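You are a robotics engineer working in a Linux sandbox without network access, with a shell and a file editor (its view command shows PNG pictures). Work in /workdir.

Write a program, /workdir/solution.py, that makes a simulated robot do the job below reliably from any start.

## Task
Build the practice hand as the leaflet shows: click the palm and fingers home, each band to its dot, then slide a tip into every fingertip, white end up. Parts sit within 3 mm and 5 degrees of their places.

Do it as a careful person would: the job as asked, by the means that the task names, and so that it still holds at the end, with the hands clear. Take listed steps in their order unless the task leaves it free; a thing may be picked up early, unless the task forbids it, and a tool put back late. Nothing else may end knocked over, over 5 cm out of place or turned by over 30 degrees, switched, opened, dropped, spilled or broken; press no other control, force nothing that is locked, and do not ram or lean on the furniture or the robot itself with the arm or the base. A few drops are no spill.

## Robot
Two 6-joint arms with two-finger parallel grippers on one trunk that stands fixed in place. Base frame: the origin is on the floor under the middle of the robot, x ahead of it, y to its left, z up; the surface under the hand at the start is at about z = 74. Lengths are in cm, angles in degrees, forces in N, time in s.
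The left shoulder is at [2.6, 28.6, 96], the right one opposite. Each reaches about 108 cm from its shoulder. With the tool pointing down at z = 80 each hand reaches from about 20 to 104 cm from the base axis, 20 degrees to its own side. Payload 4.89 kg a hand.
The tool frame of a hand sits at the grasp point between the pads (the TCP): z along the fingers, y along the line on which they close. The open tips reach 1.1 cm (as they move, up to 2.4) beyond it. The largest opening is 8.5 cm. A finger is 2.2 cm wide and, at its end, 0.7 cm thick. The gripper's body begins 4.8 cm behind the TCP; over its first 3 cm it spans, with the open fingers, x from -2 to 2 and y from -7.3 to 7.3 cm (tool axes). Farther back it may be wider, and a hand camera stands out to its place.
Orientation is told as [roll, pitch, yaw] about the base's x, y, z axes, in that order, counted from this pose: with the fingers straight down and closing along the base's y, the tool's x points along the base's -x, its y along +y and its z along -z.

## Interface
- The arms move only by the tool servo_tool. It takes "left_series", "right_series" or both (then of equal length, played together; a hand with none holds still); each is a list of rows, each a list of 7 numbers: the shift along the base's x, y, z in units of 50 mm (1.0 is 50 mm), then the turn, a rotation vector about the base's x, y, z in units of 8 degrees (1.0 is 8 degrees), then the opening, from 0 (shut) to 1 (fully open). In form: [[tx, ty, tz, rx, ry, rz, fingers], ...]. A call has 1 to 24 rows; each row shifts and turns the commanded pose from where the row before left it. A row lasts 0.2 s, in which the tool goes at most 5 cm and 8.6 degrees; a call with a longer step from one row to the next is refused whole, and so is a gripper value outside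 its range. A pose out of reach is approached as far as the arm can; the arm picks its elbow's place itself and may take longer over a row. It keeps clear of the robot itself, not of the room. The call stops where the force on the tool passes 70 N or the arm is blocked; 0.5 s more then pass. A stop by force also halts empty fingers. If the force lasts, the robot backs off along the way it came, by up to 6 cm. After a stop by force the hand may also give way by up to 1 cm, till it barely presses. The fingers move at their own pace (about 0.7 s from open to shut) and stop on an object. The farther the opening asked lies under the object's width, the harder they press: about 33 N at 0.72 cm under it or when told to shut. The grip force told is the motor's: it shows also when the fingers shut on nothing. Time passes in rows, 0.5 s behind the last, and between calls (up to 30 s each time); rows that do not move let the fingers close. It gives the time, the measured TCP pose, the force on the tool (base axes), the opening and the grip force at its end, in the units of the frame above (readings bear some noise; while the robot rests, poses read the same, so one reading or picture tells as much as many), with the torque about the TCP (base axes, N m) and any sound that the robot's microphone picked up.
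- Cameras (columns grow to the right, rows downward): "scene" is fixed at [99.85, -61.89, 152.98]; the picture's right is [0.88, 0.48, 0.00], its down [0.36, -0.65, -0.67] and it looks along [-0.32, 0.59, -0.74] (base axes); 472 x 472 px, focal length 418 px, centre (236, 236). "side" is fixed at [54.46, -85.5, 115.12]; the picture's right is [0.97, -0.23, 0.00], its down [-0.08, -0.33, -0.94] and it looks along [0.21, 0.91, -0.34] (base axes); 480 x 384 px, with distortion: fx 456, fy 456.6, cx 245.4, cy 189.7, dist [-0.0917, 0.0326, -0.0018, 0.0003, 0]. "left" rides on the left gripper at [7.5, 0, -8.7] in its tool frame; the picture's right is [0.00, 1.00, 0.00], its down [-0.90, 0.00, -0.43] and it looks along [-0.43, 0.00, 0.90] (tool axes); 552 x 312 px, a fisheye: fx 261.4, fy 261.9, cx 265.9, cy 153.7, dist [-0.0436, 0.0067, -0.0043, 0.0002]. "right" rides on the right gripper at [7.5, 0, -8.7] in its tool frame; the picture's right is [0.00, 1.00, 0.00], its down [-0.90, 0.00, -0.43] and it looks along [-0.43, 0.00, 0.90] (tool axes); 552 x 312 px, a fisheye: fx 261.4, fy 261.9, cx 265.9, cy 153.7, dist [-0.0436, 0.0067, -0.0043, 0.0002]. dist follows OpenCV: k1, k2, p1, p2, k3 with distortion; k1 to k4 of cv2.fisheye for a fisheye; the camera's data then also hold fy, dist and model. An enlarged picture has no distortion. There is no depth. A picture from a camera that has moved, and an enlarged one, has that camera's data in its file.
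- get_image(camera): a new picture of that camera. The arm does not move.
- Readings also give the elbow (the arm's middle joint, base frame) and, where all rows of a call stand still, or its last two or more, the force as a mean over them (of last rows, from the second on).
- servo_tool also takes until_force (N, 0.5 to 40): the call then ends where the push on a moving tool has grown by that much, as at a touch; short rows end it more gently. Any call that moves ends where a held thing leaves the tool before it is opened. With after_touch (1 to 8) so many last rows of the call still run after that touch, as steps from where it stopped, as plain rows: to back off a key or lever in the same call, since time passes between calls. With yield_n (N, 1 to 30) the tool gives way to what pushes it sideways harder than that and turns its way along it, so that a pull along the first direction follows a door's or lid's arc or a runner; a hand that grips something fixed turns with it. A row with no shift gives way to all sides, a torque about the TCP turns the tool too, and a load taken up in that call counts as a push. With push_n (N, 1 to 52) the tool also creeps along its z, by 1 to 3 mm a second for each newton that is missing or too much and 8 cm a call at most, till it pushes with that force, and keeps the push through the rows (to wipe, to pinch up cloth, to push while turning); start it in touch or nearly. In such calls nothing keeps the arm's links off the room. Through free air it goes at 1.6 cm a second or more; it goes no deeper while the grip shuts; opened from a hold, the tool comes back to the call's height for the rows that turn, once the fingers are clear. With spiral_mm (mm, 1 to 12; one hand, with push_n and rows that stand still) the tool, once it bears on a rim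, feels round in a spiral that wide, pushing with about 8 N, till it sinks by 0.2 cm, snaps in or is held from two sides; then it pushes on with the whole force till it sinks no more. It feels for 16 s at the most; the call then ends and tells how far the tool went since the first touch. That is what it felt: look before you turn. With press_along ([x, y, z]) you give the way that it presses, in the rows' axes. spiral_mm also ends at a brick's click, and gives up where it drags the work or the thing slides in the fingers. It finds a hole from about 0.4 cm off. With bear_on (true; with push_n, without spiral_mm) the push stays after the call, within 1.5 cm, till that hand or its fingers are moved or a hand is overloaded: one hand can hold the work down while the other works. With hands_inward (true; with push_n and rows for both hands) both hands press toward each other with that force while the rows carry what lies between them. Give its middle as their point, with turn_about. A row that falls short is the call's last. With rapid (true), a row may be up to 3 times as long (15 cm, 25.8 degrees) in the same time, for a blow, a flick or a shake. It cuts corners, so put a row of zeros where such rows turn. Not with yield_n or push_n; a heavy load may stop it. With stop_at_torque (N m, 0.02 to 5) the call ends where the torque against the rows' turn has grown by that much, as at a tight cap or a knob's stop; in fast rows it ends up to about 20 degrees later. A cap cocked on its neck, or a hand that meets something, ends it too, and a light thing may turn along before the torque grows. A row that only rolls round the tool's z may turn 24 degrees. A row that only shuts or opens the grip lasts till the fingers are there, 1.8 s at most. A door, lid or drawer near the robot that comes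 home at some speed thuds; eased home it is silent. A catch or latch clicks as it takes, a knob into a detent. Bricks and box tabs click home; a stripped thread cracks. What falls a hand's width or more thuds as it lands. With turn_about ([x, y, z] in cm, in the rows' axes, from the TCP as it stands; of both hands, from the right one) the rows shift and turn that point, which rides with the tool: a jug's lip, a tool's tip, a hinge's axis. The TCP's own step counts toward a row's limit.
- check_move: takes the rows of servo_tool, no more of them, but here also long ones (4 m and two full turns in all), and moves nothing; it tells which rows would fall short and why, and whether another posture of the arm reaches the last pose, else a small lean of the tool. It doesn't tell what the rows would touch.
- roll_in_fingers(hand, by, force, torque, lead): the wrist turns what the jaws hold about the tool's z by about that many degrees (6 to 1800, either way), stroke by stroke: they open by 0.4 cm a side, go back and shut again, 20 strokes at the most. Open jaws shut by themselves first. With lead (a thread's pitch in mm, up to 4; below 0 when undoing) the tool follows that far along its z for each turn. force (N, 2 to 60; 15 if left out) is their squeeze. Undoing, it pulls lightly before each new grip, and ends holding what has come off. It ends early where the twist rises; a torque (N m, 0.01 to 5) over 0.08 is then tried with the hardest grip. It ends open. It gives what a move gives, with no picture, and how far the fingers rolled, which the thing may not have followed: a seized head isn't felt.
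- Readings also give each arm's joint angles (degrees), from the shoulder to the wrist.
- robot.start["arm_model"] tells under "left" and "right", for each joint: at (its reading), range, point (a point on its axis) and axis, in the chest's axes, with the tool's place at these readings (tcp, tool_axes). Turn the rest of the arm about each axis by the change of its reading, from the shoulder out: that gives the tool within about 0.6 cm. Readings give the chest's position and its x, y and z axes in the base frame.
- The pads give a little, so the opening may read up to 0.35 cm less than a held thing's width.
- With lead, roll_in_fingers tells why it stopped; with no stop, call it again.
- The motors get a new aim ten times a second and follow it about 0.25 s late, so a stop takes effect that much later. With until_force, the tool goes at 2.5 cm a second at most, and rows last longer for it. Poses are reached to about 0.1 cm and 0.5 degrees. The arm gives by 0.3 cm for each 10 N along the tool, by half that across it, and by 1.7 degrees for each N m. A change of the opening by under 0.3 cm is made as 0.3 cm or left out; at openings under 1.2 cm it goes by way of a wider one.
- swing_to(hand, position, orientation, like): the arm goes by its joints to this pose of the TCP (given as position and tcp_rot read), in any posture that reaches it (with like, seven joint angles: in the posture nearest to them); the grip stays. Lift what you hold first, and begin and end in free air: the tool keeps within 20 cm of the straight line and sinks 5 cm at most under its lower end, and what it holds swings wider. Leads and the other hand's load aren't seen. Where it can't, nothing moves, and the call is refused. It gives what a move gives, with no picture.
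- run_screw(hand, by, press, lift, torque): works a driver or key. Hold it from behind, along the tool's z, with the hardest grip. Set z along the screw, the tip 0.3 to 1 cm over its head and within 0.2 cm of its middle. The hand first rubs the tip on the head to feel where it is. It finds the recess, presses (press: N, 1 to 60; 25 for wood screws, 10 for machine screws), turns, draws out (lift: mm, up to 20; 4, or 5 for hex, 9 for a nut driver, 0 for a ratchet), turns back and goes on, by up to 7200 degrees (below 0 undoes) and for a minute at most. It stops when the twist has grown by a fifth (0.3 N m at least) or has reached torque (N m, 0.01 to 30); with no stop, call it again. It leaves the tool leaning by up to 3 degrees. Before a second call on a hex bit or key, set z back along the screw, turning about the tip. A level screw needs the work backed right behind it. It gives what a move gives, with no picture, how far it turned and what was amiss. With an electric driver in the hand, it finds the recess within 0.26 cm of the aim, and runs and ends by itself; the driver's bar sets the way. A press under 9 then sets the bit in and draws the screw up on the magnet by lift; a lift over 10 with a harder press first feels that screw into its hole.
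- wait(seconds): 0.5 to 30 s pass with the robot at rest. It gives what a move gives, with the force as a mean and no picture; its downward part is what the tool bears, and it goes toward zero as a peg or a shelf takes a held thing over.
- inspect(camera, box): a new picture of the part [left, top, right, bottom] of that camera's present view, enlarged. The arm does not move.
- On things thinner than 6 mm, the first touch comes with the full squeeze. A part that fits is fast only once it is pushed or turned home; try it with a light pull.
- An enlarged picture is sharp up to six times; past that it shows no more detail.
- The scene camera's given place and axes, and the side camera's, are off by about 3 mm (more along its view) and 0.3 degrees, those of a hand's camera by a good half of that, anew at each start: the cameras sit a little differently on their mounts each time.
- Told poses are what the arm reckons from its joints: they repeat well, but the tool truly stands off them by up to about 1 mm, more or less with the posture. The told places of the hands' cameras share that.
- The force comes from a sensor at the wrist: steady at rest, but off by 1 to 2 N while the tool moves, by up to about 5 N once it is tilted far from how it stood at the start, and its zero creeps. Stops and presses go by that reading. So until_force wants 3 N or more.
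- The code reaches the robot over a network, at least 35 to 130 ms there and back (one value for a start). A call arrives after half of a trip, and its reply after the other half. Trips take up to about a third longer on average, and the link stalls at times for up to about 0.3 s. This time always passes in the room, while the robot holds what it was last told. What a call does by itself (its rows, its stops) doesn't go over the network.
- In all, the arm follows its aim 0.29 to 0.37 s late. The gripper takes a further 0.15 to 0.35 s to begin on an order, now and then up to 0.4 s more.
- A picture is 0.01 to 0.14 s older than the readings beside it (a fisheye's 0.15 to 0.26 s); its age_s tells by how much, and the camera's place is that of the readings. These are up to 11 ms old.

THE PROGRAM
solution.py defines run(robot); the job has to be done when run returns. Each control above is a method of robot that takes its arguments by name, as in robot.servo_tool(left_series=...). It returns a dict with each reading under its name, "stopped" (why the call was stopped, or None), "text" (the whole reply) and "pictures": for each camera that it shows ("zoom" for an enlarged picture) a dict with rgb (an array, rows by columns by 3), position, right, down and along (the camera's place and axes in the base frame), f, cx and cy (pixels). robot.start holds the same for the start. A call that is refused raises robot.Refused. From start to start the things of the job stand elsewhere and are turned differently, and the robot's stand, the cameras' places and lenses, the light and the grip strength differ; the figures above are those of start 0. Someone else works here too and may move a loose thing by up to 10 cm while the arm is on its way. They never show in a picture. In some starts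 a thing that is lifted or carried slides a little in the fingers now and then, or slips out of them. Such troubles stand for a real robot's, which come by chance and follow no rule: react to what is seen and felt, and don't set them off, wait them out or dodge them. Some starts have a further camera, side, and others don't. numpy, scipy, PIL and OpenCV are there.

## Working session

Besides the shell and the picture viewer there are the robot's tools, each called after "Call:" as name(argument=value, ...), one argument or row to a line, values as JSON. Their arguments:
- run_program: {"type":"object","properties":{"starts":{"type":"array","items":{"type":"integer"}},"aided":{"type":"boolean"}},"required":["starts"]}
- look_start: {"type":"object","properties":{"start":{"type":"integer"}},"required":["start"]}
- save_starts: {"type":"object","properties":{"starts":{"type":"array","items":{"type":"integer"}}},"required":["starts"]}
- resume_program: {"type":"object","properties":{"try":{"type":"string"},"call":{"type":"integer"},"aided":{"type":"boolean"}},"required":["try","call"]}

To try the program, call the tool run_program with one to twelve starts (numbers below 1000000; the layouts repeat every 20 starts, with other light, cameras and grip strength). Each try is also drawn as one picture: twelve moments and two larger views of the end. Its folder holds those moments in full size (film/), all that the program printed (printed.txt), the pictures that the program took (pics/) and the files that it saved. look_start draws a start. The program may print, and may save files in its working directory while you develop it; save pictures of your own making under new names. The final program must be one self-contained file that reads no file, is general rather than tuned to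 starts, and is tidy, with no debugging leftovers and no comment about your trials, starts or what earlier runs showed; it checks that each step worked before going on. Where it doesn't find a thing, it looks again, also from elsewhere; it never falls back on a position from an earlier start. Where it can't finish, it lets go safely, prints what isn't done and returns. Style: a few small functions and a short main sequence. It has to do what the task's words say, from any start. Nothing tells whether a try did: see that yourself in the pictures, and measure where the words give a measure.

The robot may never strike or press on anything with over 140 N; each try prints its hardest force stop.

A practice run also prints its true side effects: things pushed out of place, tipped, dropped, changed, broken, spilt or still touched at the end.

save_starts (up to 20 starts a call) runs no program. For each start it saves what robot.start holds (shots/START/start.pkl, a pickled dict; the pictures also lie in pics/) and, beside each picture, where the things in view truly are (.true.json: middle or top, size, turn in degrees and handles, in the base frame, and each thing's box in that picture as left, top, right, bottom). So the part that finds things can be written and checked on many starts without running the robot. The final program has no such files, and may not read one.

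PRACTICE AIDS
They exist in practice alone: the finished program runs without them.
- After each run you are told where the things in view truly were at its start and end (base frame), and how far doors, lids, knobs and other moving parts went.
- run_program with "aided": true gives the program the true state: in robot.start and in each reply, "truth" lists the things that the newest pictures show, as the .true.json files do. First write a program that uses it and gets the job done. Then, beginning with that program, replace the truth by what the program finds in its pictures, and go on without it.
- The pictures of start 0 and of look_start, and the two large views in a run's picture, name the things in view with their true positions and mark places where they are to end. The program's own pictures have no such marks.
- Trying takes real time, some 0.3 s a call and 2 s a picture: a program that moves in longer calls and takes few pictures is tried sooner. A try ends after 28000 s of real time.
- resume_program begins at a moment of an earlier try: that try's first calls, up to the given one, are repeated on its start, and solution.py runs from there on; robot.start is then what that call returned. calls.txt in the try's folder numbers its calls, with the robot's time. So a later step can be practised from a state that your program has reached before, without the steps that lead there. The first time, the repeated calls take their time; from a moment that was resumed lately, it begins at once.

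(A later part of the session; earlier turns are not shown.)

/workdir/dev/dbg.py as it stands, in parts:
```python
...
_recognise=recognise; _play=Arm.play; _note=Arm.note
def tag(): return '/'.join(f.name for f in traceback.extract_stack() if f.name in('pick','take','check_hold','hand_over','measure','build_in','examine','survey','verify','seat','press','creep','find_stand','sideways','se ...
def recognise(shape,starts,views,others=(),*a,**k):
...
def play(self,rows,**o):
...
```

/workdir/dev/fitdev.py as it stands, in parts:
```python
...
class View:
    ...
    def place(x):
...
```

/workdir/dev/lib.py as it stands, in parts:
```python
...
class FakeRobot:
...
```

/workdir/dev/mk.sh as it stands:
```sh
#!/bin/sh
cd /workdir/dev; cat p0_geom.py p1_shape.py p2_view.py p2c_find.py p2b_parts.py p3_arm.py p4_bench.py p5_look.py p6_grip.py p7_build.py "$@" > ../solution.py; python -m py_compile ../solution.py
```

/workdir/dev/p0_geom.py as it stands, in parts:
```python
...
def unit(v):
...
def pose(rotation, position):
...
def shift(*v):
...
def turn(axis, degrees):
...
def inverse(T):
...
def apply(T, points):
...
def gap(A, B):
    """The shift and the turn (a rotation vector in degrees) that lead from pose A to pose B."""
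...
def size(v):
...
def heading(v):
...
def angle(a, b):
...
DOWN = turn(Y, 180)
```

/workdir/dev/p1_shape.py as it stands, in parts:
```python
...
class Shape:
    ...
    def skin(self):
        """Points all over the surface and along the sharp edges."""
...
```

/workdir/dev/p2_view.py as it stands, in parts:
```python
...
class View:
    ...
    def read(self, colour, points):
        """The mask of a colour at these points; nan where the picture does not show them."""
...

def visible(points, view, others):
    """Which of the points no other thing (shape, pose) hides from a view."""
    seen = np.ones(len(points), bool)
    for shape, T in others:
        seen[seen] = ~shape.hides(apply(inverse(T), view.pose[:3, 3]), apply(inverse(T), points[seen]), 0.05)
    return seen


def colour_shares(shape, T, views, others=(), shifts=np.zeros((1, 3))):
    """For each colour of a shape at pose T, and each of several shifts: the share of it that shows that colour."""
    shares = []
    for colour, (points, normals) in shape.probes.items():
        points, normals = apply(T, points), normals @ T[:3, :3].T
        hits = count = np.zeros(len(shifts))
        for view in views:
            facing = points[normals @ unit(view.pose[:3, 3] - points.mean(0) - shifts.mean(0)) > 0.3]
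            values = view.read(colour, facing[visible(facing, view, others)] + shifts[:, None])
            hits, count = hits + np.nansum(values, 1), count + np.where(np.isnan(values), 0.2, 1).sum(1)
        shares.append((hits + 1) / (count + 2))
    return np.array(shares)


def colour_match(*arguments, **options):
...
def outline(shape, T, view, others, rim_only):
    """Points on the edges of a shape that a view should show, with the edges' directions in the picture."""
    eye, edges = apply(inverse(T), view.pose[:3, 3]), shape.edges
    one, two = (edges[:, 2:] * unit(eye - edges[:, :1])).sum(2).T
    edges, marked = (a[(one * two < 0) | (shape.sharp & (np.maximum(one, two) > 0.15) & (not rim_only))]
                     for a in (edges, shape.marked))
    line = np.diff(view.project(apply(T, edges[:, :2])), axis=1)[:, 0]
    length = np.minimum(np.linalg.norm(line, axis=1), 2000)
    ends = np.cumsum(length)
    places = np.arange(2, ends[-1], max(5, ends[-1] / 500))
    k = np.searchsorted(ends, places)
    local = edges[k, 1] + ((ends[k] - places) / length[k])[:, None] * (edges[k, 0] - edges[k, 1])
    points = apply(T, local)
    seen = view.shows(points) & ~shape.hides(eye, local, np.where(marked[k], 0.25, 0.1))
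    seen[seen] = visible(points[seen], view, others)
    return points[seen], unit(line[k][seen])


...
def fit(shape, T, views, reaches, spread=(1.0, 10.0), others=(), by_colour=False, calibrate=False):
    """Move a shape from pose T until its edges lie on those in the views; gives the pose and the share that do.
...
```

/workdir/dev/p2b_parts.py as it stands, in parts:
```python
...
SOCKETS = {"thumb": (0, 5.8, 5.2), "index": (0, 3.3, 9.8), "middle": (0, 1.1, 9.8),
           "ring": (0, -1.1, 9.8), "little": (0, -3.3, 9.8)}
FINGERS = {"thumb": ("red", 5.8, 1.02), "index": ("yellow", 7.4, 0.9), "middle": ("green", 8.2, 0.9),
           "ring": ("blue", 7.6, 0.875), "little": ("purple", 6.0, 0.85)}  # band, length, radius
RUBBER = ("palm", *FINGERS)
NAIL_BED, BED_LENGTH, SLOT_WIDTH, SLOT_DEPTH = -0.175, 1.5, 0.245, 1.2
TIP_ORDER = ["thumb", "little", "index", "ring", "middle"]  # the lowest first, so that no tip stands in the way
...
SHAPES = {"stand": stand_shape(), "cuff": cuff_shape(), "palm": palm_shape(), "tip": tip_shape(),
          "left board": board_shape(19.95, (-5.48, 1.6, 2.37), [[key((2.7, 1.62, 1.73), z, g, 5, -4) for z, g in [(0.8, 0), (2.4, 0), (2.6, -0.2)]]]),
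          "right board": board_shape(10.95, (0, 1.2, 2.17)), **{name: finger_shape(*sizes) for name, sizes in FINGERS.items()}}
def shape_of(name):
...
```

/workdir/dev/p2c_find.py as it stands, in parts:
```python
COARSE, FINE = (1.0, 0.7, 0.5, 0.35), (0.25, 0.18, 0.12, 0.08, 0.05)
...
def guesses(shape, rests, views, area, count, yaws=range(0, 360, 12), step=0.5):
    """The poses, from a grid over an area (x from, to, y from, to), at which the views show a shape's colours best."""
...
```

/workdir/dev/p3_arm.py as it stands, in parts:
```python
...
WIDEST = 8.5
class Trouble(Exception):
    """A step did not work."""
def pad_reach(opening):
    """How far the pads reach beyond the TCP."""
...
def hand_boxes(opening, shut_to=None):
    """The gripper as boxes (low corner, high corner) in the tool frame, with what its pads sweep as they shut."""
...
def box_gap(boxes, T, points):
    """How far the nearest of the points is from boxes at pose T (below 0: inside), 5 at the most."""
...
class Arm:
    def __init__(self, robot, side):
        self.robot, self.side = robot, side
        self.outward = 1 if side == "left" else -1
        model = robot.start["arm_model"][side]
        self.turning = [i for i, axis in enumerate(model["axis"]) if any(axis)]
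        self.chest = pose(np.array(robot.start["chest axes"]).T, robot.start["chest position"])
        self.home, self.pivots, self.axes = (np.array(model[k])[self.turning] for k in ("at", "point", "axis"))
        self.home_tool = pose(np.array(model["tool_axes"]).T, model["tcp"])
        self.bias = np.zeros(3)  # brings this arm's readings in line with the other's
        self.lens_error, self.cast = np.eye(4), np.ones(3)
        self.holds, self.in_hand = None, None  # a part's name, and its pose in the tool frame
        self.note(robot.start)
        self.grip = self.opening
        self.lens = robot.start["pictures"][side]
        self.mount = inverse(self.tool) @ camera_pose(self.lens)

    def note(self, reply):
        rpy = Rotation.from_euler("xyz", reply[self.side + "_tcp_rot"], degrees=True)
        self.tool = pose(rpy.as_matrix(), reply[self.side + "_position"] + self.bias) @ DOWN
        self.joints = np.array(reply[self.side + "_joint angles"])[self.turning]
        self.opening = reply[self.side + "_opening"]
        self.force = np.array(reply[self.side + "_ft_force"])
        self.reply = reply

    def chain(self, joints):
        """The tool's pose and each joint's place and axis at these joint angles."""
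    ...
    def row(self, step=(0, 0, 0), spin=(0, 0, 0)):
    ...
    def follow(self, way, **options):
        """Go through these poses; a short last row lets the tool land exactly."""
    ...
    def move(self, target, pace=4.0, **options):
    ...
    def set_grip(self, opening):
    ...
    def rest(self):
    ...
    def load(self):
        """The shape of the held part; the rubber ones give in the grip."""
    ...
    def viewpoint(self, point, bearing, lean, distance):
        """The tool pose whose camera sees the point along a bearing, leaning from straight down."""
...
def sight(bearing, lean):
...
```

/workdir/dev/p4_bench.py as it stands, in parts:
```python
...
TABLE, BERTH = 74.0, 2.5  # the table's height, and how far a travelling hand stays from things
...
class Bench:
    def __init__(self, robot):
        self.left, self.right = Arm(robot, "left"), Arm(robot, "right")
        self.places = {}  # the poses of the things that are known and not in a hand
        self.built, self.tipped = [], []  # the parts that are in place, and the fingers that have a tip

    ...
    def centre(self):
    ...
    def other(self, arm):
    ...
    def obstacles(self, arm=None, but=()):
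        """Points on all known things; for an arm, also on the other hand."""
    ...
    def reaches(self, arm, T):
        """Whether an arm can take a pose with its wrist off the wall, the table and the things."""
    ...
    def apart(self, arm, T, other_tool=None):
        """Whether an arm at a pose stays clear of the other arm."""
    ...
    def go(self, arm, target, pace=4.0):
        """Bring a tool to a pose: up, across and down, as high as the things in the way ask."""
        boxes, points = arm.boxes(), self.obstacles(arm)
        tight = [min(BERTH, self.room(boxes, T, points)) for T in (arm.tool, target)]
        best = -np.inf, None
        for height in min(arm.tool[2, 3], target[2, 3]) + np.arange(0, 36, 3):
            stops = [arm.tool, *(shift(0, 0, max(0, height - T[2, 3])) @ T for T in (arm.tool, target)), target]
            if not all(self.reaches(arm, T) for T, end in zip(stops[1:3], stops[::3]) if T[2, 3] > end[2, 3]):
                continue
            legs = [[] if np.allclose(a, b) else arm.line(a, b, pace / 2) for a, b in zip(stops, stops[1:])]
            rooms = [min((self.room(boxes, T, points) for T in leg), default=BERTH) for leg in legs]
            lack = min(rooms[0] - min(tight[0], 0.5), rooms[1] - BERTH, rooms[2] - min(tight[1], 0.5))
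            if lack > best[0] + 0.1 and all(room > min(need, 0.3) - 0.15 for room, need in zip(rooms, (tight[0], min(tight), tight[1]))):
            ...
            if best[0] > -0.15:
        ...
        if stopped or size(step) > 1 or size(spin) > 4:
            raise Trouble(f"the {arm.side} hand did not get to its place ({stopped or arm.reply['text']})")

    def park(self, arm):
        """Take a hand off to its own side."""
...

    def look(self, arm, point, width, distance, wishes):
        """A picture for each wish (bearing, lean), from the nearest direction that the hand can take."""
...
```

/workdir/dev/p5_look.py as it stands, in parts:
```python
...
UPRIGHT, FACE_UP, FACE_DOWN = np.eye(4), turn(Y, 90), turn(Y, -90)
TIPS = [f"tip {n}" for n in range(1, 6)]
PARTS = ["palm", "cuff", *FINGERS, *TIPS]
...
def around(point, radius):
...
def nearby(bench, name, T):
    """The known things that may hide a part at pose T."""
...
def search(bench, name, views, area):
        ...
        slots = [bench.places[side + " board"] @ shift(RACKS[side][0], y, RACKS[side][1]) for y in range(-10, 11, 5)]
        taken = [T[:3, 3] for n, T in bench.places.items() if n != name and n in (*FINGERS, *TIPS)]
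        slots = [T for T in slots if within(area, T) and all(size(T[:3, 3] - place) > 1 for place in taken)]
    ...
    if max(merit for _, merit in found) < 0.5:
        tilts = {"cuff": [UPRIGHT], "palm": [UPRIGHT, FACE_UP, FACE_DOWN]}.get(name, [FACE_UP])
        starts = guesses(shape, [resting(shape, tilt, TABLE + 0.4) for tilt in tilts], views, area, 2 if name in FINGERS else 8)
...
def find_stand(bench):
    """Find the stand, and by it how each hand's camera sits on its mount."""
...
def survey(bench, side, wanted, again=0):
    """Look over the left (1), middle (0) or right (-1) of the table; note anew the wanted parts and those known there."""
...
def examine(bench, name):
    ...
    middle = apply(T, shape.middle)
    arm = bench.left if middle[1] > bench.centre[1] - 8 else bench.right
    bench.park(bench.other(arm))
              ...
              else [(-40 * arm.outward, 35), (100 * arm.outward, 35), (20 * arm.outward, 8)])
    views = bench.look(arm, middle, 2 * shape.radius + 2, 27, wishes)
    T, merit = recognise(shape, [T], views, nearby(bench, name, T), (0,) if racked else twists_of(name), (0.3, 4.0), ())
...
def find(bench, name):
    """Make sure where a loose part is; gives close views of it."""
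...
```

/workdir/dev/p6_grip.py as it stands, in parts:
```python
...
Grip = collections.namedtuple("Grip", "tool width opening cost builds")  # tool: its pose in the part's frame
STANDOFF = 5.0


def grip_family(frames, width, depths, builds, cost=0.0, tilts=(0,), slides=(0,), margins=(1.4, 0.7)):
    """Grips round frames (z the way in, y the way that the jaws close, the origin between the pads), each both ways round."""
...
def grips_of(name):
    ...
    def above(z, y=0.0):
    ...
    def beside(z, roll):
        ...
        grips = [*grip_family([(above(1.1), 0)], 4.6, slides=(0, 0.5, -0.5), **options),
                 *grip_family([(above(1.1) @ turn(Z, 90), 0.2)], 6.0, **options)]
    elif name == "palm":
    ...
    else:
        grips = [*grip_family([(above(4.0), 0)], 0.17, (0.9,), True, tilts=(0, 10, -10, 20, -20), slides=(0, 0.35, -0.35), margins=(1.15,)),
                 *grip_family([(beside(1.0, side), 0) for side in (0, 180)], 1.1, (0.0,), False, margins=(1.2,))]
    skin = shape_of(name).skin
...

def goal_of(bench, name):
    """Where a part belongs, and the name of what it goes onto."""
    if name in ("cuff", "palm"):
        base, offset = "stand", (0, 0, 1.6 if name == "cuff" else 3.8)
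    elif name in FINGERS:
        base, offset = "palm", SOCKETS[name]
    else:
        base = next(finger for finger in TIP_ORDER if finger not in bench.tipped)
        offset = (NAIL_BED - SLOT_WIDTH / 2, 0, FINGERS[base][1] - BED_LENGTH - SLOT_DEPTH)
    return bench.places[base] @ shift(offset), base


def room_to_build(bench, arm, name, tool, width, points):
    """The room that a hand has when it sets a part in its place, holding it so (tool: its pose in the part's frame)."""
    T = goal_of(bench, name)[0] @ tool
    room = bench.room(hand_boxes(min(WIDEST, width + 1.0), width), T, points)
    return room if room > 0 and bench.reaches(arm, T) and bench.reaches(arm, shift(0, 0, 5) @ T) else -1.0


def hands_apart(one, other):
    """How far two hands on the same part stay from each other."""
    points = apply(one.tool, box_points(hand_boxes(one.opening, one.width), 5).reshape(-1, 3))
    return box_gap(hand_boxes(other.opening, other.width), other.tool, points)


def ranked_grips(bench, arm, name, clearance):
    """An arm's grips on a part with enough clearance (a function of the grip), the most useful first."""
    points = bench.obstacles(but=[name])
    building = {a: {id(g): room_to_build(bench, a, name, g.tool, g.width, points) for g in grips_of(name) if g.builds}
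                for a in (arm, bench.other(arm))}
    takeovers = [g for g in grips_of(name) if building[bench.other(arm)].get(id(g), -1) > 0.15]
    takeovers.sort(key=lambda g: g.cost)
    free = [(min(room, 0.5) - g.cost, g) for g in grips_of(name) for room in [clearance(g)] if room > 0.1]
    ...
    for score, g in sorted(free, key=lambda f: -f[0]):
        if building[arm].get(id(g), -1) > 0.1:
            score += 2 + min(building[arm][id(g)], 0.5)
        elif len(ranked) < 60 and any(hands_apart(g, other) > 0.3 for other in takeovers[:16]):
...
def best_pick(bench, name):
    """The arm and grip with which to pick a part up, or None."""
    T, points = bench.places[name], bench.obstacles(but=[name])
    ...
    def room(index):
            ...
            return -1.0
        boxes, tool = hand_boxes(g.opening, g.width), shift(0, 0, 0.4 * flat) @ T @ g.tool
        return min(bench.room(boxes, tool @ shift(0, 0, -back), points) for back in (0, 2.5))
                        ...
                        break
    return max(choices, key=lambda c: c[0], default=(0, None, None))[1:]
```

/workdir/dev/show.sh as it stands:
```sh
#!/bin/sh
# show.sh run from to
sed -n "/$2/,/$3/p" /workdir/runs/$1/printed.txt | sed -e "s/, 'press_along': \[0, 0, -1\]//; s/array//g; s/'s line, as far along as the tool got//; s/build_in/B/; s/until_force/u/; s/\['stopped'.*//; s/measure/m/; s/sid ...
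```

View /workdir/v/a.jpg

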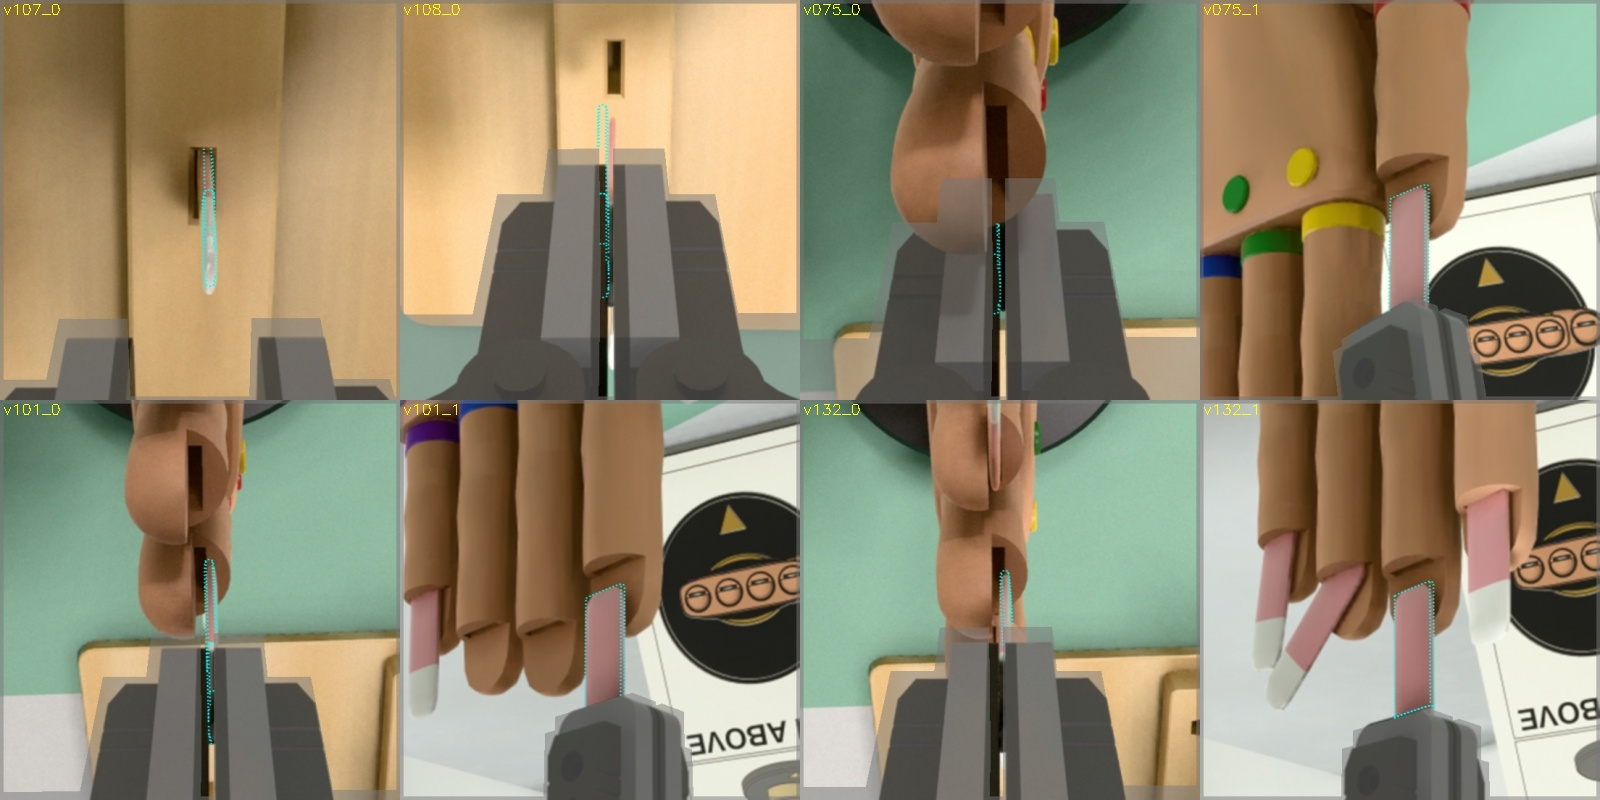

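```bash
cd /workdir/dev
python - <<'EOF'
s=open('p2b_parts.py').read()
s=s.replace("-0.175, 1.5, 0.245, 1.2","-0.175, 1.5, 0.245, 0.8")
open('p2b_parts.py','w').write(s)

s=open('p2_view.py').read()
s=s.replace('''def visible(points, view, others):
    """Which of the points no other thing (shape, pose) hides from a view."""''','''def visible(points, camera, others):
    """Which of the points no other thing (shape, pose) hides from a camera."""''').replace("apply(inverse(T), view.pose[:3, 3]), apply(inverse(T), points[seen])","apply(inverse(T), camera[:3, 3]), apply(inverse(T), points[seen])")
s=s.replace("visible(facing, view, others)","visible(facing, view.pose, others)").replace("visible(points[seen], view, others)","visible(points[seen], view.pose, others)")
open('p2_view.py','w').write(s)

s=open('p3_arm.py').read()
s=s.replace('''        self.holds, self.in_hand = None, None  # a part's name, and its pose in the tool frame
''','''        self.holds, self.in_hand, self.width = None, None, 0.0  # a part's name, its pose in the tool frame, its width there
        self.heard = ""
''')
s=s.replace('''        self.force = np.array(reply[self.side + "_ft_force"])
        self.reply = reply
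''','''        self.force = np.array(reply[self.side + "_ft_force"])
        self.heard += reply.get("text", "").partition("heard:")[2]
        self.reply = reply
''')
open('p3_arm.py','w').write(s)

s=open('p4_bench.py').read()
s=s.replace("self.built, self.tipped = [], []  # the parts that are in place, and the fingers that have a tip","self.built = {}  # the parts that are in place, each with the name of what it sits on")
a=s.index("    def look(self")
s=s[:a]+'''    def aim(self, arm, point, distance, wish, others=(), used=()):
        """Let a hand's camera see a point from the nearest new direction (bearing, lean) to a wish that it can take."""
        directions = [d for d in itertools.product(range(-150, 151, 15), (8, 14, 25, 35, 45, 55, 65))
                      if all(angle(sight(*d), sight(*old)) > 12 for old in used)]
        directions.sort(key=lambda d: angle(sight(*d), sight(*wish)) + 0.2 * abs(d[0] - wish[0]))
        points = self.obstacles(arm)
        for hiding, direction in itertools.product((others, ()), directions[:70]):
            T = arm.viewpoint(point, *direction, distance)
            if (visible(point + np.outer([-0.6, 0, 0.6], Y), T @ arm.mount, hiding).all() and self.reaches(arm, T)
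                    and self.apart(arm, T) and self.room(arm.boxes(), T, points) > 2):
                self.go(arm, T)
                arm.rest()
                return direction
        return None

    def look(self, arm, point, width, distance, wishes, others=()):
        """A picture for each wished direction that a hand can come near to."""
        views, used = [], []
        for wish in wishes:
            direction = self.aim(arm, point, distance, wish, others, used)
            if direction:
                views.append(self.view(arm, point, width))
                used.append(direction)
        if not views:
            raise Trouble(f"the {arm.side} hand cannot look there")
        return views
'''
s=s.replace("""({stopped or arm.reply['text']})")""","""({stopped or 'it fell short'})")""")
open('p4_bench.py','w').write(s)

s=open('p5_look.py').read()
s=s.replace('tilts = {"cuff": [UPRIGHT], "palm": [UPRIGHT, FACE_UP, FACE_DOWN]}.get(name, [FACE_UP])','tilts = [UPRIGHT, FACE_UP, FACE_DOWN] if name in ("cuff", "palm") else [FACE_UP]')
s=s.replace("taken = [T[:3, 3] for n, T in","taken = [T[:3, 3] for n, T in")
s=s.replace("views = bench.look(arm, middle, 2 * shape.radius + 2, 27, wishes)","views = bench.look(arm, middle, 2 * shape.radius + 2, 27, wishes, nearby(bench, name, T))")
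s=s.replace("arm = bench.left if middle[1] > bench.centre[1] - 8 else bench.right","arm = bench.left if middle[1] > bench.centre[1] - 8 else bench.right")
s+='''

def follow_stand(bench, arm):
    """See whether the stand has been moved, and move along all that is built on it."""
    shape, old = SHAPES["stand"], bench.places["stand"]
    views = bench.look(arm, bench.centre + Z, 36, 40, [(-20 * arm.outward, 35), (-70 * arm.outward, 35)])
    starts = guesses(shape, [pose(old[:3, :3], TABLE * Z)], views, around(bench.centre, 13), 1, yaws=(0,))
    for start in (old, *starts):
        built = [(shape_of(name), start @ inverse(old) @ bench.places[name]) for name in bench.built]
        T, merit = recognise(shape, [start], views, built, range(-30, 31, 10), (1, 1, 0.02, 0.02, 0.02, 10))
        if merit > 0.45:
            for name in ("stand", *bench.built):
                bench.places[name] = T @ inverse(old) @ bench.places[name]
            return
    raise Trouble("the stand is not to be seen")
'''
open('p5_look.py','w').write(s)

s=open('p6_grip.py').read()
s=s.replace('''                 *grip_family([(above(1.1) @ turn(Z, 90), 0.2)], 6.0, **options)]''','''                 *grip_family([(above(1.1) @ turn(Z, 90), 0.2)], 6.0, **options),
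                 *grip_family([(beside(1.1, roll) @ turn(Z, 90), 0) for roll in range(0, 360, 90)], 2.2, (-0.5,), False)]''')
s=s.replace("0.17, (0.9,), True,","0.17, (1.3, 0.9), True,").replace("for side in (0, 180)], 1.1, (0.0,), False, margins=(1.2,))]","for side in (0, 180)], 1.1, (0.7, 0.3), False, margins=(1.2,))]")
a=s.index("def goal_of"); b=s.index("def hands_apart")
s=s[:a]+'''def goal_of(bench, name):
    """Where a part belongs, the name of what it goes onto, and how deep it goes."""
    if name in ("cuff", "palm"):
        base, offset, depth = ("stand", (0, 0, 1.6), 4.6) if name == "cuff" else ("stand", (0, 0, 3.8), 2.4)
    elif name in FINGERS:
        base, offset, depth = "palm", SOCKETS[name], 1.4
    else:
        base = bench.built.get(name) or next(finger for finger in TIP_ORDER if finger not in bench.built.values())
        offset, depth = (NAIL_BED - SLOT_WIDTH / 2, 0, FINGERS[base][1] - BED_LENGTH - SLOT_DEPTH), SLOT_DEPTH
    return bench.places[base] @ shift(offset), base, depth


def mouth_of(bench, name):
    """A point just over the place where a part begins to go in."""
    goal, _, depth = goal_of(bench, name)
    return apply(goal, [0, 0, 0.6 + (0 if name in FINGERS else depth)])


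def build_merit(bench, arm, name, tool, width, points):
    """How well a hand can set a part in its place when it holds it so (tool: its pose in the part's frame); 0 if not at all."""
    goal, _, depth = goal_of(bench, name)
    low, high, front = (goal @ shift(x, 0, z) @ tool for x, z in [(0, 0), (0, depth + 0.6), (-AHEAD, depth + 1.5)])
    room = min(bench.room(hand_boxes(min(WIDEST, width + 1.1), width), T, points) for T in (low, high))
    if room < 0.1 or angle(tool[:3, 2], -Z) > 45 or not all(bench.reaches(arm, T) for T in (low, shift(Z) @ high, front)):
        return 0.0
    return min(room, 0.5) + 0.3 * visible(mouth_of(bench, name)[None], high @ arm.mount, nearby(bench, name, goal))[0]


'''+s[b:]
s=s.replace("STANDOFF = 5.0\n","STANDOFF, AHEAD = 5.0, 6.0  # how far from a part an open hand looks at it, and how far before its place a part is looked at\n")
s=s.replace("room_to_build(bench, a,","build_merit(bench, a,")
s=s.replace("""if building[bench.other(arm)].get(id(g), -1) > 0.15]
    takeovers.sort(key=lambda g: g.cost)""","""if building[bench.other(arm)].get(id(g))]
    takeovers.sort(key=lambda g: g.cost - building[bench.other(arm)][id(g)])""")
s=s.replace("""        if building[arm].get(id(g), -1) > 0.1:
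            score += 2 + min(building[arm][id(g)], 0.5)""","""        if building[arm].get(id(g)):
            score += 2 + building[arm][id(g)]""")
s=s.replace('''"""The arm and grip with which to pick a part up, or None."""''','''"""The merit, arm and grip of the best way to pick a part up; a merit over 1.5 means that it needs no handing over."""''')
s=s.replace("default=(0, None, None))[1:]","default=(-9, None, None))").replace("0.4 * flat","0.5 * flat").replace("> -14:","> -35:")
open('p6_grip.py','w').write(s)
EOF
cat > p7_build.py <<'EOF'


# ---------------------------------------------------------------- picking up and handing over


def creep(arm, target, force, step=0.3):
    """Go straight to a pose in short rows; tells whether the hand met something on the way."""
    return bool(arm.move(target, step, until_force=force))


def part_view(bench, arm, name, T):
    shape = shape_of(name)
    return bench.view(arm, apply(T, shape.middle), 2 * shape.radius + 2)


def sideways(shape, T, view, others):
    """How far across a view's line of sight a thing at about pose T really stands, and the merit of that."""
    line = unit(apply(T, shape.middle) - view.pose[:3, 3])
    steps = np.mgrid[-0.3:0.31:0.06, -0.3:0.31:0.06].reshape(2, -1).T @ view.pose[:3, :2].T
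    scores = colour_match(shape, T, [view], others, steps) - 0.2 * np.linalg.norm(steps, axis=1)
    starts = [T, shift(steps[scores.argmax()]) @ T, fit(shape, T, [view], (0.4, 0.3), (0.1, 0.01), others)[0]]
    seen, merit = recognise(shape, starts, [view], others, spread=(0.1, 0.01), coarse=())
    step = gap(T, seen)[0]
    return step - (step @ line) * line, merit


def settle(arm, views, others):
    """Note how the held part sits in the jaws; where it does not fit as noted, try how it may have slid."""
    shape, spread = arm.load(), (0.2, 2.0)
    T, merit = recognise(shape, [arm.tool @ arm.in_hand], views, others, spread=spread, coarse=())
    if merit < 0.7:
        slides, tries = np.mgrid[-1.5:1.6:0.25, -0.1:0.11:0.1, -1.5:2.1:0.25].reshape(3, -1).T, []
        for swing in range(-40, 41, 4):
            swung = shift(Z) @ turn(Y, swing) @ shift(-Z) @ arm.in_hand
            x, _, z = (apply(swung, shape.skin[::len(shape.skin) // 100]) + slides[:, None]).T
            gripped = slides[((abs(x) < 1.1) & (abs(z - 0.4) < 1.9)).sum(0) > 2]
            if len(gripped):
                scores = colour_match(shape, arm.tool @ swung, views, others, gripped @ arm.tool[:3, :3].T)
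                scores -= 0.05 * np.linalg.norm(gripped, axis=1) + 0.002 * abs(swing)
                tries.append((scores.max(), arm.tool @ shift(gripped[scores.argmax()]) @ swung))
        starts = [start for _, start in sorted(tries, key=lambda t: -t[0])[:4]]
        starts += [fit(shape, start, views, COARSE[2:], spread, others)[0] for start in starts]
        slid, slid_merit = recognise(shape, starts, views, others, spread=spread, coarse=())
        if slid_merit > merit + 0.1:
            T, merit = slid, slid_merit
    if merit < 0.4:
        raise Trouble("it does not sit in the jaws as it should")
    arm.in_hand = inverse(arm.tool) @ T


def check_hold(bench, arm):
    """Make sure that a hand still holds its part, and how."""
    arm.rest()
    if arm.opening < min(arm.width / 2, 0.5):
        raise Trouble("it has slipped out")
    T = arm.tool @ arm.in_hand
    view, others = part_view(bench, arm, arm.holds, T), nearby(bench, arm.holds, T)
    step, merit = sideways(arm.load(), T, view, others)
    if merit < 0.45 or size(step) > 0.3:
        settle(arm, [view], others)


def take(bench, arm, name, grip, T):
    """Bring a hand to a part at about pose T, look once more, and shut the jaws on it."""
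    arm.set_grip(grip.opening)
    bench.go(arm, T @ grip.tool @ shift(0, 0, -STANDOFF))
    arm.rest()
    shape = bench.other(arm).load() if bench.other(arm).holds else shape_of(name)
    step, merit = sideways(shape, T, part_view(bench, arm, name, T), nearby(bench, name, T))
    if merit < 0.4:
        raise Trouble("it is no longer where it was")
    target = shift(step) @ T @ grip.tool
    arm.move(target @ shift(0, 0, 1.5 - STANDOFF), 1.0)
    creep(arm, target, 5)
    arrived = size(gap(arm.tool, target)[0]) < 0.45
    if arrived:
        arm.set_grip(0)
    if not arrived or not grip.width / 2 < arm.opening < grip.width + 0.5:
        arm.set_grip(grip.opening)
        arm.move(target @ shift(0, 0, -STANDOFF), 1.0)
        raise Trouble("the jaws missed it" if arrived else "something is in the way of the jaws")
    arm.holds, arm.in_hand, arm.width = name, inverse(arm.tool) @ shift(step) @ T, grip.width


def let_go(arm, back=STANDOFF):
    arm.set_grip(min(WIDEST, arm.width + 1.1))
    arm.holds = None
    arm.move(arm.tool @ shift(0, 0, -back), 1.0)


def pick(bench, name):
    """Find a part and lift it; gives the arm that holds it."""
    find(bench, name)
    _, arm, grip = best_pick(bench, name)
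    if arm is None:
        raise Trouble("no grip fits on it")
    bench.park(bench.other(arm))
    take(bench, arm, name, grip, bench.places[name])
    del bench.places[name]
    arm.move(shift(0, 0, 4) @ arm.tool, 0.7)
    check_hold(bench, arm)
    return arm


def meeting(bench, giver, grip):
    """A pose of the held part at which the other hand can take it with a grip, or None."""
    taker, held = bench.other(giver), inverse(giver.in_hand)
    one, two = held[:3, 2], grip.tool[:3, 2]
    if not 60 < angle(one, two) < 140:
        return None
    across, up = giver.outward * unit(two - one), -unit(one + two)
    level = pose(np.array([np.cross(across, up), across, up]), 0) @ shift(-(held[:3, 3] + grip.tool[:3, 3]) / 2)
    points = bench.obstacles()
    for yaw, pitch, height in sorted(itertools.product((0, 25, -25), (0, -20), (9, 13, 18, 24)), key=lambda c: abs(c[0]) + abs(c[1]) + c[2]):
        T = shift(bench.centre[0] - 14, bench.centre[1] / 2, TABLE + height) @ turn(Z, yaw) @ turn(Y, pitch) @ level
        hands = [(giver, giver.boxes(), T @ held),
                 *((taker, hand_boxes(grip.opening), T @ grip.tool @ shift(0, 0, -back)) for back in (0, STANDOFF))]
        if (all(bench.room(boxes, tool, points) > BERTH and bench.reaches(arm, tool) for arm, boxes, tool in hands)
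                and bench.apart(giver, T @ held, T @ grip.tool)):
            return T
    return None


def hand_over(bench, giver):
    """Let the other hand take the part with a more useful grip; gives that arm."""
    taker, name = bench.other(giver), giver.holds
    held = Grip(inverse(giver.in_hand), giver.opening, min(WIDEST, giver.width + 1.1), 0.0, False)
    for _, grip in ranked_grips(bench, taker, name, lambda g: hands_apart(held, g) - 0.1)[:60]:
        T = meeting(bench, giver, grip)
        if T is not None:
            break
    else:
        raise Trouble("the other hand cannot take it")
    bench.park(taker)
    bench.go(giver, T @ held.tool)
    check_hold(bench, giver)
    take(bench, taker, name, grip, giver.tool @ giver.in_hand)
    let_go(giver, STANDOFF + 2)
    check_hold(bench, taker)
    return taker


def put_down(bench, arm):
    """Lay the held part on a free spot before the stand."""
    points, boxes = bench.obstacles(arm), arm.boxes()
    poses = [shift(bench.centre[:2] + [x, y], TABLE + 4) @ turn(Z, yaw) @ DOWN
             for x in (-13, -10) for y in (0, 6, -6, 12, -12) for yaw in (0, 90, -90)]
    poses = [T for T in (shift(0, 0, boxes[:, 1, 2].max()) @ T for T in poses) if bench.reaches(arm, T)]
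    if poses:
        bench.go(arm, max(poses, key=lambda T: min(bench.room(boxes, shift(-3 * Z) @ T, points), box_gap(boxes, shift(-3 * Z) @ T, points))))
    creep(arm, shift(0, 0, TABLE + 2.4 - arm.tool[2, 3]) @ arm.tool, 4, 0.2)
    let_go(arm)


# ---------------------------------------------------------------- building in


def joint_views(bench, name, shape, T, point, width):
    """Both hands' pictures of a part at about pose T, each set right by what takes the part."""
    base = goal_of(bench, name)[1]
    views = [bench.view(arm, point, width) for arm in (bench.left, bench.right)]
    others, merits = [(s, place) for s, place in nearby(bench, base, bench.places[base])] + [(shape, T)], []
    for view in views:
        step, merit = sideways(shape_of(base), bench.places[base], view, others)
        view.pose = shift(-step * (merit > 0.4)) @ view.pose
        merits.append(merit)
    if max(merits) < 0.45:
        raise Trouble(f"the {base} is not where it was")
    return views


def measure(bench, arm, point, width):
    """See with both hands' cameras how the held part stands to its place."""
    arm.rest()
    T = arm.tool @ arm.in_hand
    settle(arm, joint_views(bench, arm.holds, arm.load(), T, point, width), nearby(bench, arm.holds, T))


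def push(arm, force, **options):
    arm.play([arm.row()] * 8, push_n=force, press_along=[0, 0, -1], **options)


def is_home(T, goal):
    return size(gap(T, goal)[0]) < 0.22 and angle(T[:3, 2], goal[:3, 2]) < 4


def insert(bench, arm, attempt):
    """Bring the held part before its place, line it up and push it in."""
    name, observer = arm.holds, bench.other(arm)
    (goal, base, depth), mouth = goal_of(bench, name), mouth_of(bench, name)
    width = 14 if base == "stand" else 9 if base == "palm" else 7

    def tool_at(ahead, height):
        return goal @ shift(-ahead, 0, height) @ inverse(arm.in_hand)

    bench.park(observer)
    bench.go(arm, tool_at(AHEAD, depth + 1.5))
    if not bench.aim(observer, mouth, 34, (-(45, 65, 25)[attempt % 3] * observer.outward, 65), nearby(bench, name, goal)):
        raise Trouble("the other hand cannot watch")
    measure(bench, arm, mouth + goal[:3, :3] @ [-AHEAD / 2, 0, 2], width + 8)
    if not build_merit(bench, arm, name, inverse(arm.in_hand), arm.width, bench.obstacles()):
        raise Trouble("it has slid too far in the jaws")
    arm.move(tool_at(AHEAD, depth + 1.2), 0.5)
    clear = 0.15 * (name in TIPS)  # a tip comes down just off the nail bed
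    blocked = creep(arm, tool_at(clear, depth + 0.7), 4)
    if not blocked:
        measure(bench, arm, mouth, width)
        arm.follow(arm.line(arm.tool, tool_at(0, depth + 0.25), 0.1) + arm.line(tool_at(0, depth + 0.25), tool_at(0, 0), 0.15), until_force=4)
        push(arm, 10 if name in RUBBER else 5)
        measure(bench, arm, mouth, width)
    if blocked or not is_home(arm.tool @ arm.in_hand, goal @ shift(0, 0, 0.1 * (name in RUBBER))):
        arm.move(shift(0, 0, max(0.5, gap(arm.tool, tool_at(0, depth + 1.2))[0][2])) @ arm.tool, 0.4)
        arm.move(shift(-AHEAD * goal[:3, 0]) @ arm.tool, 0.7)
        raise Trouble("it does not go in")


def click_home(bench, arm):
    """Push a rubber part that sits in its place till it snaps: in the grip, and failing that from above."""
    name, goal = arm.holds, goal_of(bench, arm.holds)[0]
    for force in (24, 30):
        if "snap" not in arm.heard:
            push(arm, force)
    top = apply(goal, shape_of(name).corners)[:, 2].max()
    upright = shift(*goal[:2, 3], top + pad_reach(0)) @ turn(Z, heading(arm.tool[:3, 1]) - 90) @ DOWN
    let_go(arm)
    if "snap" not in arm.heard:
        bench.go(arm, shift(0, 0, 2) @ upright)
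        arm.set_grip(0)
        creep(arm, shift(0, 0, -0.3) @ upright, 4, 0.15)
        push(arm, 38)
        arm.move(shift(0, 0, 4) @ upright, 1.0)


def check_built(bench, name, arm):
    """Look at a part that has been let go in its place; if it is not home, note it as loose."""
    shape, goal, mouth = shape_of(name), goal_of(bench, name)[0], mouth_of(bench, name)
    others = nearby(bench, name, goal)
    for wish in (None, 10, 70):
        if wish:
            bench.aim(bench.other(arm), mouth, 34, (wish * arm.outward, 65), others)
        arm.rest()
        views = joint_views(bench, name, shape, goal, mouth + Z, 14 if name in ("cuff", "palm") else 9)
        T, merit = recognise(shape, [goal @ shift(0, 0, z) for z in (0, 0.4, 0.8)], views, others, spread=(0.2, 2.0), coarse=())
        if merit > 0.45 and is_home(T, goal) or "snap" in arm.heard:
            bench.places[name], bench.built[name] = goal, goal_of(bench, name)[1]
            return
    if merit > 0.45:
        bench.places[name] = T
    raise Trouble("it has not stayed in its place")


# ---------------------------------------------------------------- the job


def recover(bench):
    """After a mishap: see what the hands still hold, and where the stand is."""
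    for arm in (bench.left, bench.right):
        if arm.holds:
            try:
                check_hold(bench, arm)
            except Trouble:
                if arm.opening > min(arm.width / 2, 0.5):
                    put_down(bench, arm)
                arm.holds = None
    for arm in sorted((bench.left, bench.right), key=lambda a: -a.tool[2, 3]):
        bench.park(arm)
    follow_stand(bench, bench.right if bench.left.holds else bench.left)


def next_tip(bench):
    """The tip to take next: one that needs no handing over, and of those the farthest to the right."""
    loose = [name for name in TIPS if name not in bench.built]
    known = sorted((name for name in loose if name in bench.places), key=lambda name: bench.places[name][1, 3])
    return next((name for name in known if best_pick(bench, name)[0] > 1.5), (known or loose)[0])


def install(bench, name):
    """Put a part in its place, starting afresh after each mishap."""
    for attempt in range(7):
        try:
            if attempt:
                recover(bench)
            arm = next((arm for arm in (bench.left, bench.right) if arm.holds), None) or pick(bench, name)
            for _ in range(3):
                if not build_merit(bench, arm, name, inverse(arm.in_hand), arm.width, bench.obstacles()):
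                    arm = hand_over(bench, arm)
            arm.heard = ""
            insert(bench, arm, attempt)
            if name in RUBBER:
                click_home(bench, arm)
            else:
                let_go(arm)
            return check_built(bench, name, arm)
        except Trouble as trouble:
            print(f"{name}: {trouble}")
    raise Trouble(f"the {name} could not be put in")


def run(robot):
    bench = Bench(robot)
    try:
        find_stand(bench)
        survey(bench, 1, ["palm", "cuff", *FINGERS])
        survey(bench, -1, TIPS)
        for name in ("cuff", "palm", *FINGERS):
            install(bench, name)
        for _ in TIPS:
            install(bench, next_tip(bench))
    except Trouble as trouble:
        print(f"{trouble}; not done:", ", ".join(name for name in PARTS if name not in bench.built))
    for arm in (bench.left, bench.right):
        if arm.holds:
            put_down(bench, arm)
        bench.park(arm)
EOF
cat > e4.py <<'EOF'
_install=install; _run=run
def install(b,n): print('=====',n); return _install(b,n)
class Quiet:
    def __init__(s): s.f=open('log.txt','w')
    def write(s,x): s.f.write(x); s.f.flush()
    def flush(s): pass
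def run(robot):
    out=sys.stdout; sys.stdout=Quiet()
    try: _run(robot)
    except Exception: traceback.print_exc(file=sys.stdout)
    sys.stdout=out; L=open('log.txt').read().split('\n')
    print(' | '.join(l[:110] for l in L if l and not l.startswith(('[',' ','=')))[:600], '| built',len(B[0].built))
EOF
sed -i "s/printed.txt/log.txt/" show.sh
python - <<'EOF'
s=open('dbg.py').read()
s=s.replace("'measure','build_in'","'measure','insert','click_home','check_built','recover','put_down','follow_stand','push'")
open('dbg.py','w').write(s)
EOF
cat > t_p.py <<'EOF'
from lib import *
import sys
P=pickle.load(open('places20.pkl','rb'))
for s in sorted(P) if len(sys.argv)<2 else map(int,sys.argv[1:]):
    b=Bench(FakeRobot(s)); b.places=dict(P[s]); line=f'{s:2d} '; t=time.time()
    for n in ['cuff','palm',*FINGERS,*TIPS]:
        if n in TIPS: n=next_tip(b)
        sc,arm,g=best_pick(b,n); G,base,_=goal_of(b,n)
        if g is None: line+=f'{n}:NONE '; del b.places[n]
        else:
            T=b.places[n]@g.tool; r=b.room(hand_boxes(g.opening,g.width),T,b.obstacles(but=[n])); del b.places[n]
            line+=f'{n[:3]}:{arm.side[0]}'+(f'(w{g.width:.1f} r{r:.2f})' if r<.5 else '')
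            for k in range(4):
                m=build_merit(b,arm,n,g.tool,g.width,b.obstacles())
                if m: line+=f' {m:.2f}'+(f'/{angle(g.tool[:3,2],-Z):.0f}' if angle(g.tool[:3,2],-Z)>1 else '')+' | '; break
                arm.holds,arm.in_hand,arm.opening=n,inverse(g.tool),g.width; tk=b.other(arm); held=g._replace(opening=min(8.5,g.width+1.1)); ok=None
                for _,h in ranked_grips(b,tk,n,lambda x:hands_apart(held,x)-.1)[:60]:
                    ok=meeting(b,arm,h)
                    if ok is not None: break
                arm.holds=None
                if ok is None: line+=' NOMEET '; break
                line+=f'>{tk.side[0]}({hands_apart(held,h):.1f},z{ok[2,3]-74:.0f})'; arm,g=tk,h
        b.places[n]=G; b.built[n]=base
    print(line,round(time.time()-t),flush=True)
EOF
./mk.sh dbg.py e4.py; (python t_p.py 0 1 2 3 4 5 6 7 8 9 > /tmp/a.txt 2>&1 & python t_p.py 10 11 12 13 14 15 16 17 18 19 > /tmp/b.txt 2>&1; wait); cat /tmp/a.txt /tmp/b.txt
```

```text
 0 cuf:l 0.80 | pal:l(w5.2 r0.46)>r(2.6,z5) 0.80 | thu:r>l(0.8,z6) 0.78 | ind:r 0.80 | mid:r 0.80 | rin:l 0.80 | lit:l 0.78 | tip:r 0.80/10 | tip:r 0.73 | tip:r 0.73 | tip:r 0.80 | tip:r 0.73 |  68
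 1 cuf:l 0.80 | pal:l>r(4.5,z6) 0.80 | thu:l(w2.1 r0.31)>r(0.8,z6) 0.78 | ind:l 0.80 | mid:l 0.80 | rin:l 0.80 | lit:l 0.78 | tip:r 0.71 | tip:r 0.73 | tip:r 0.73 | tip:l 0.80 | tip:r 0.73 |  53
 2 cuf:l 0.80 | pal:l>r(4.5,z10) 0.80 | thu:l(w7.2 r0.37)>r(1.0,z8)>l(0.7,z6) 0.78 | ind:r 0.80 | mid:r 0.80 | rin:l 0.80 | lit:l 0.78 | tip:r 0.80/10 | tip:r 0.73 | tip:r 0.73 | tip:r 0.80 | tip:r 0.73 |  53
 3 cuf:l 0.80/20 | pal:l 0.80 | thu:l(w2.1 r0.41)>r(0.6,z6) 0.73/12 | ind:l 0.80 | mid:l 0.80 | rin:l 0.80 | lit:l 0.78 | tip:l 0.80/10 | tip:r 0.73 | tip:l 0.73 | tip:r 0.80 | tip:l 0.73 |  56
 4 cuf:l 0.80 | pal:l 0.80 | thu:r>l(0.8,z6) 0.78 | ind:r 0.80 | mid:r 0.80 | rin:l 0.80 | lit:r 0.78 | tip:r 0.80/10 | tip:r 0.73 | tip:l 0.73 | tip:l 0.80 | tip:l 0.73 |  46
 5 cuf:l 0.80 | pal:l>r(2.5,z6) 0.80 | thu:l>r(0.6,z6) 0.73/12 | ind:l 0.80 | mid:l 0.80 | rin:l 0.80 | lit:l 0.78 | tip:l 0.80/20 | tip:r 0.73 | tip:l 0.80/10 | tip:l 0.80 | tip:l 0.73 |  64
 6 cuf:l 0.80 | pal:l(w5.2 r0.48)>r(4.5,z5) 0.80 | thu:l(w2.1 r0.26)>r(0.8,z6) 0.78 | ind:r 0.80 | mid:r 0.80 | rin:l 0.80 | lit:r 0.78 | tip:r 0.80/10 | tip:r 0.73 | tip:l 0.73 | tip:l 0.80 | tip:l 0.73 |  49
 7 cuf:l 0.80 | pal:l(w5.2 r0.41)>r(2.5,z5) 0.80 | thu:l>r(0.8,z6) 0.78 | ind:l 0.80 | mid:l 0.80 | rin:l 0.80 | lit:l 0.78 | tip:r 0.71 | tip:l 0.73 | tip:l 0.73 | tip:l 0.80 | tip:l 0.73 |  57
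 8 cuf:l 0.80/20 | pal:l(w5.2 r0.47)>r(4.5,z14) 0.80 | thu:l>r(0.8,z10) 0.78 | ind:r 0.80 | mid:r 0.80 | rin:l 0.80 | lit:r 0.78 | tip:r 0.80/10 | tip:r 0.73 | tip:r 0.73 | tip:r 0.80 | tip:r 0.73 |  51
 9 cuf:l 0.80 | pal:l(w5.2 r0.35)>r(4.5,z6) 0.80 | thumb:NONE ind:r 0.80 | mid:l 0.80 | rin:l 0.80 | lit:l 0.78 | tip:r 0.80/10 | tip:r 0.73 | tip:r 0.73 | tip:l 0.80 | tip:l 0.73 |  53
10 cuf:l 0.80/20 | pal:l>r(2.5,z6) 0.80 | thu:r(w2.1 r0.29)>l(1.6,z8)>r(1.3,z8)>l(1.3,z8)>r(1.3,z8)ind:r 0.80 | mid:r 0.80 | rin:l 0.80 | lit:r 0.78 | tip:r 0.80/10 | tip:r 0.73 | tip:r 0.73 | tip:r 0.80 | tip:r 0.73 |  74
11 cuf:l 0.80 | pal:r>l(2.5,z10) 0.80 | thu:l>r(0.8,z11) 0.78 | ind:r 0.80 | mid:r 0.80 | rin:l 0.80 | lit:r 0.78 | tip:r 0.80/10 | tip:r 0.73 | tip:l 0.73 | tip:l 0.80 | tip:r 0.73 |  44
12 cuf:l 0.80 | pal:l>r(4.5,z6) 0.80 | thu:l(w2.1 r0.30)>r(0.8,z6) 0.78 | ind:r 0.80 | mid:l 0.80 | rin:l 0.80 | lit:l 0.78 | tip:r 0.80/10 | tip:l 0.73 | tip:l 0.73 | tip:l 0.80 | tip:l 0.73 |  48
13 cuf:l 0.79/20 | pal:l 0.80 | thu:r(w2.1 r0.28)>l(0.8,z6) 0.78 | ind:r 0.80 | mid:r 0.80 | rin:l 0.80 | lit:r 0.78 | tip:r 0.80/10 | tip:r 0.73 | tip:r 0.73 | tip:r 0.80 | tip:r 0.73 |  49
14 cuf:l 0.80/20 | pal:l>r(2.5,z6) 0.80 | thu:l(w2.1 r0.23)>r(1.5,z8)>l(1.3,z8)>r(1.3,z8)>l(1.3,z8)ind:r 0.80 | mid:r 0.80 | rin:l 0.80 | lit:l 0.78 | tip:r 0.80/10 | tip:l 0.73 | tip:l 0.73 | tip:l 0.80 | tip:r 0.73 |  57
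15 cuf:l 0.80/20 | pal:l>r(2.5,z6) 0.80 | thu:r(w2.1 r0.49)>l(0.8,z6) 0.78 | ind:r 0.80 | mid:r 0.80 | rin:l 0.80 | lit:r 0.78 | tip:r 0.80/10 | tip:r 0.73 | tip:r 0.73 | tip:l 0.80 | tip:l 0.73 |  47
16 cuf:l 0.80 | pal:l(w5.2 r0.45)>r(4.5,z6) 0.80 | thu:r(w2.1 r0.22)>l(0.8,z6) 0.78 | ind:r 0.80 | mid:r 0.80 | rin:l 0.80 | lit:l 0.78 | tip:r 0.80/10 | tip:r 0.73 | tip:l 0.73 | tip:l 0.80 | tip:l 0.73 |  52
17 cuf:l 0.80 | pal:l 0.80 | thu:l>r(0.8,z6) 0.78 | ind:r 0.80 | mid:r 0.80 | rin:l 0.80 | lit:l 0.78 | tip:r 0.80/10 | tip:l 0.73 | tip:l 0.73 | tip:l 0.80 | tip:r 0.73 |  49
18 cuf:l 0.80 | pal:l(w5.2 r0.37)>r(0.9,z9) 0.80/20 | thu:l>r(0.8,z6) 0.78 | ind:r 0.80 | mid:r 0.80 | rin:l 0.80 | lit:l 0.78 | tip:r 0.80/10 | tip:r 0.73 | tip:r 0.73 | tip:r 0.80 | tip:r 0.73 |  47
19 cuf:l 0.80/20 | pal:l>r(2.5,z6) 0.80 | thu:l>r(0.8,z10) 0.78 | ind:r 0.80 | mid:r 0.80 | rin:l 0.80 | lit:r 0.78 | tip:r 0.80/10 | tip:r 0.73 | tip:l 0.73 | tip:l 0.80 | tip:l 0.73 |  51
```

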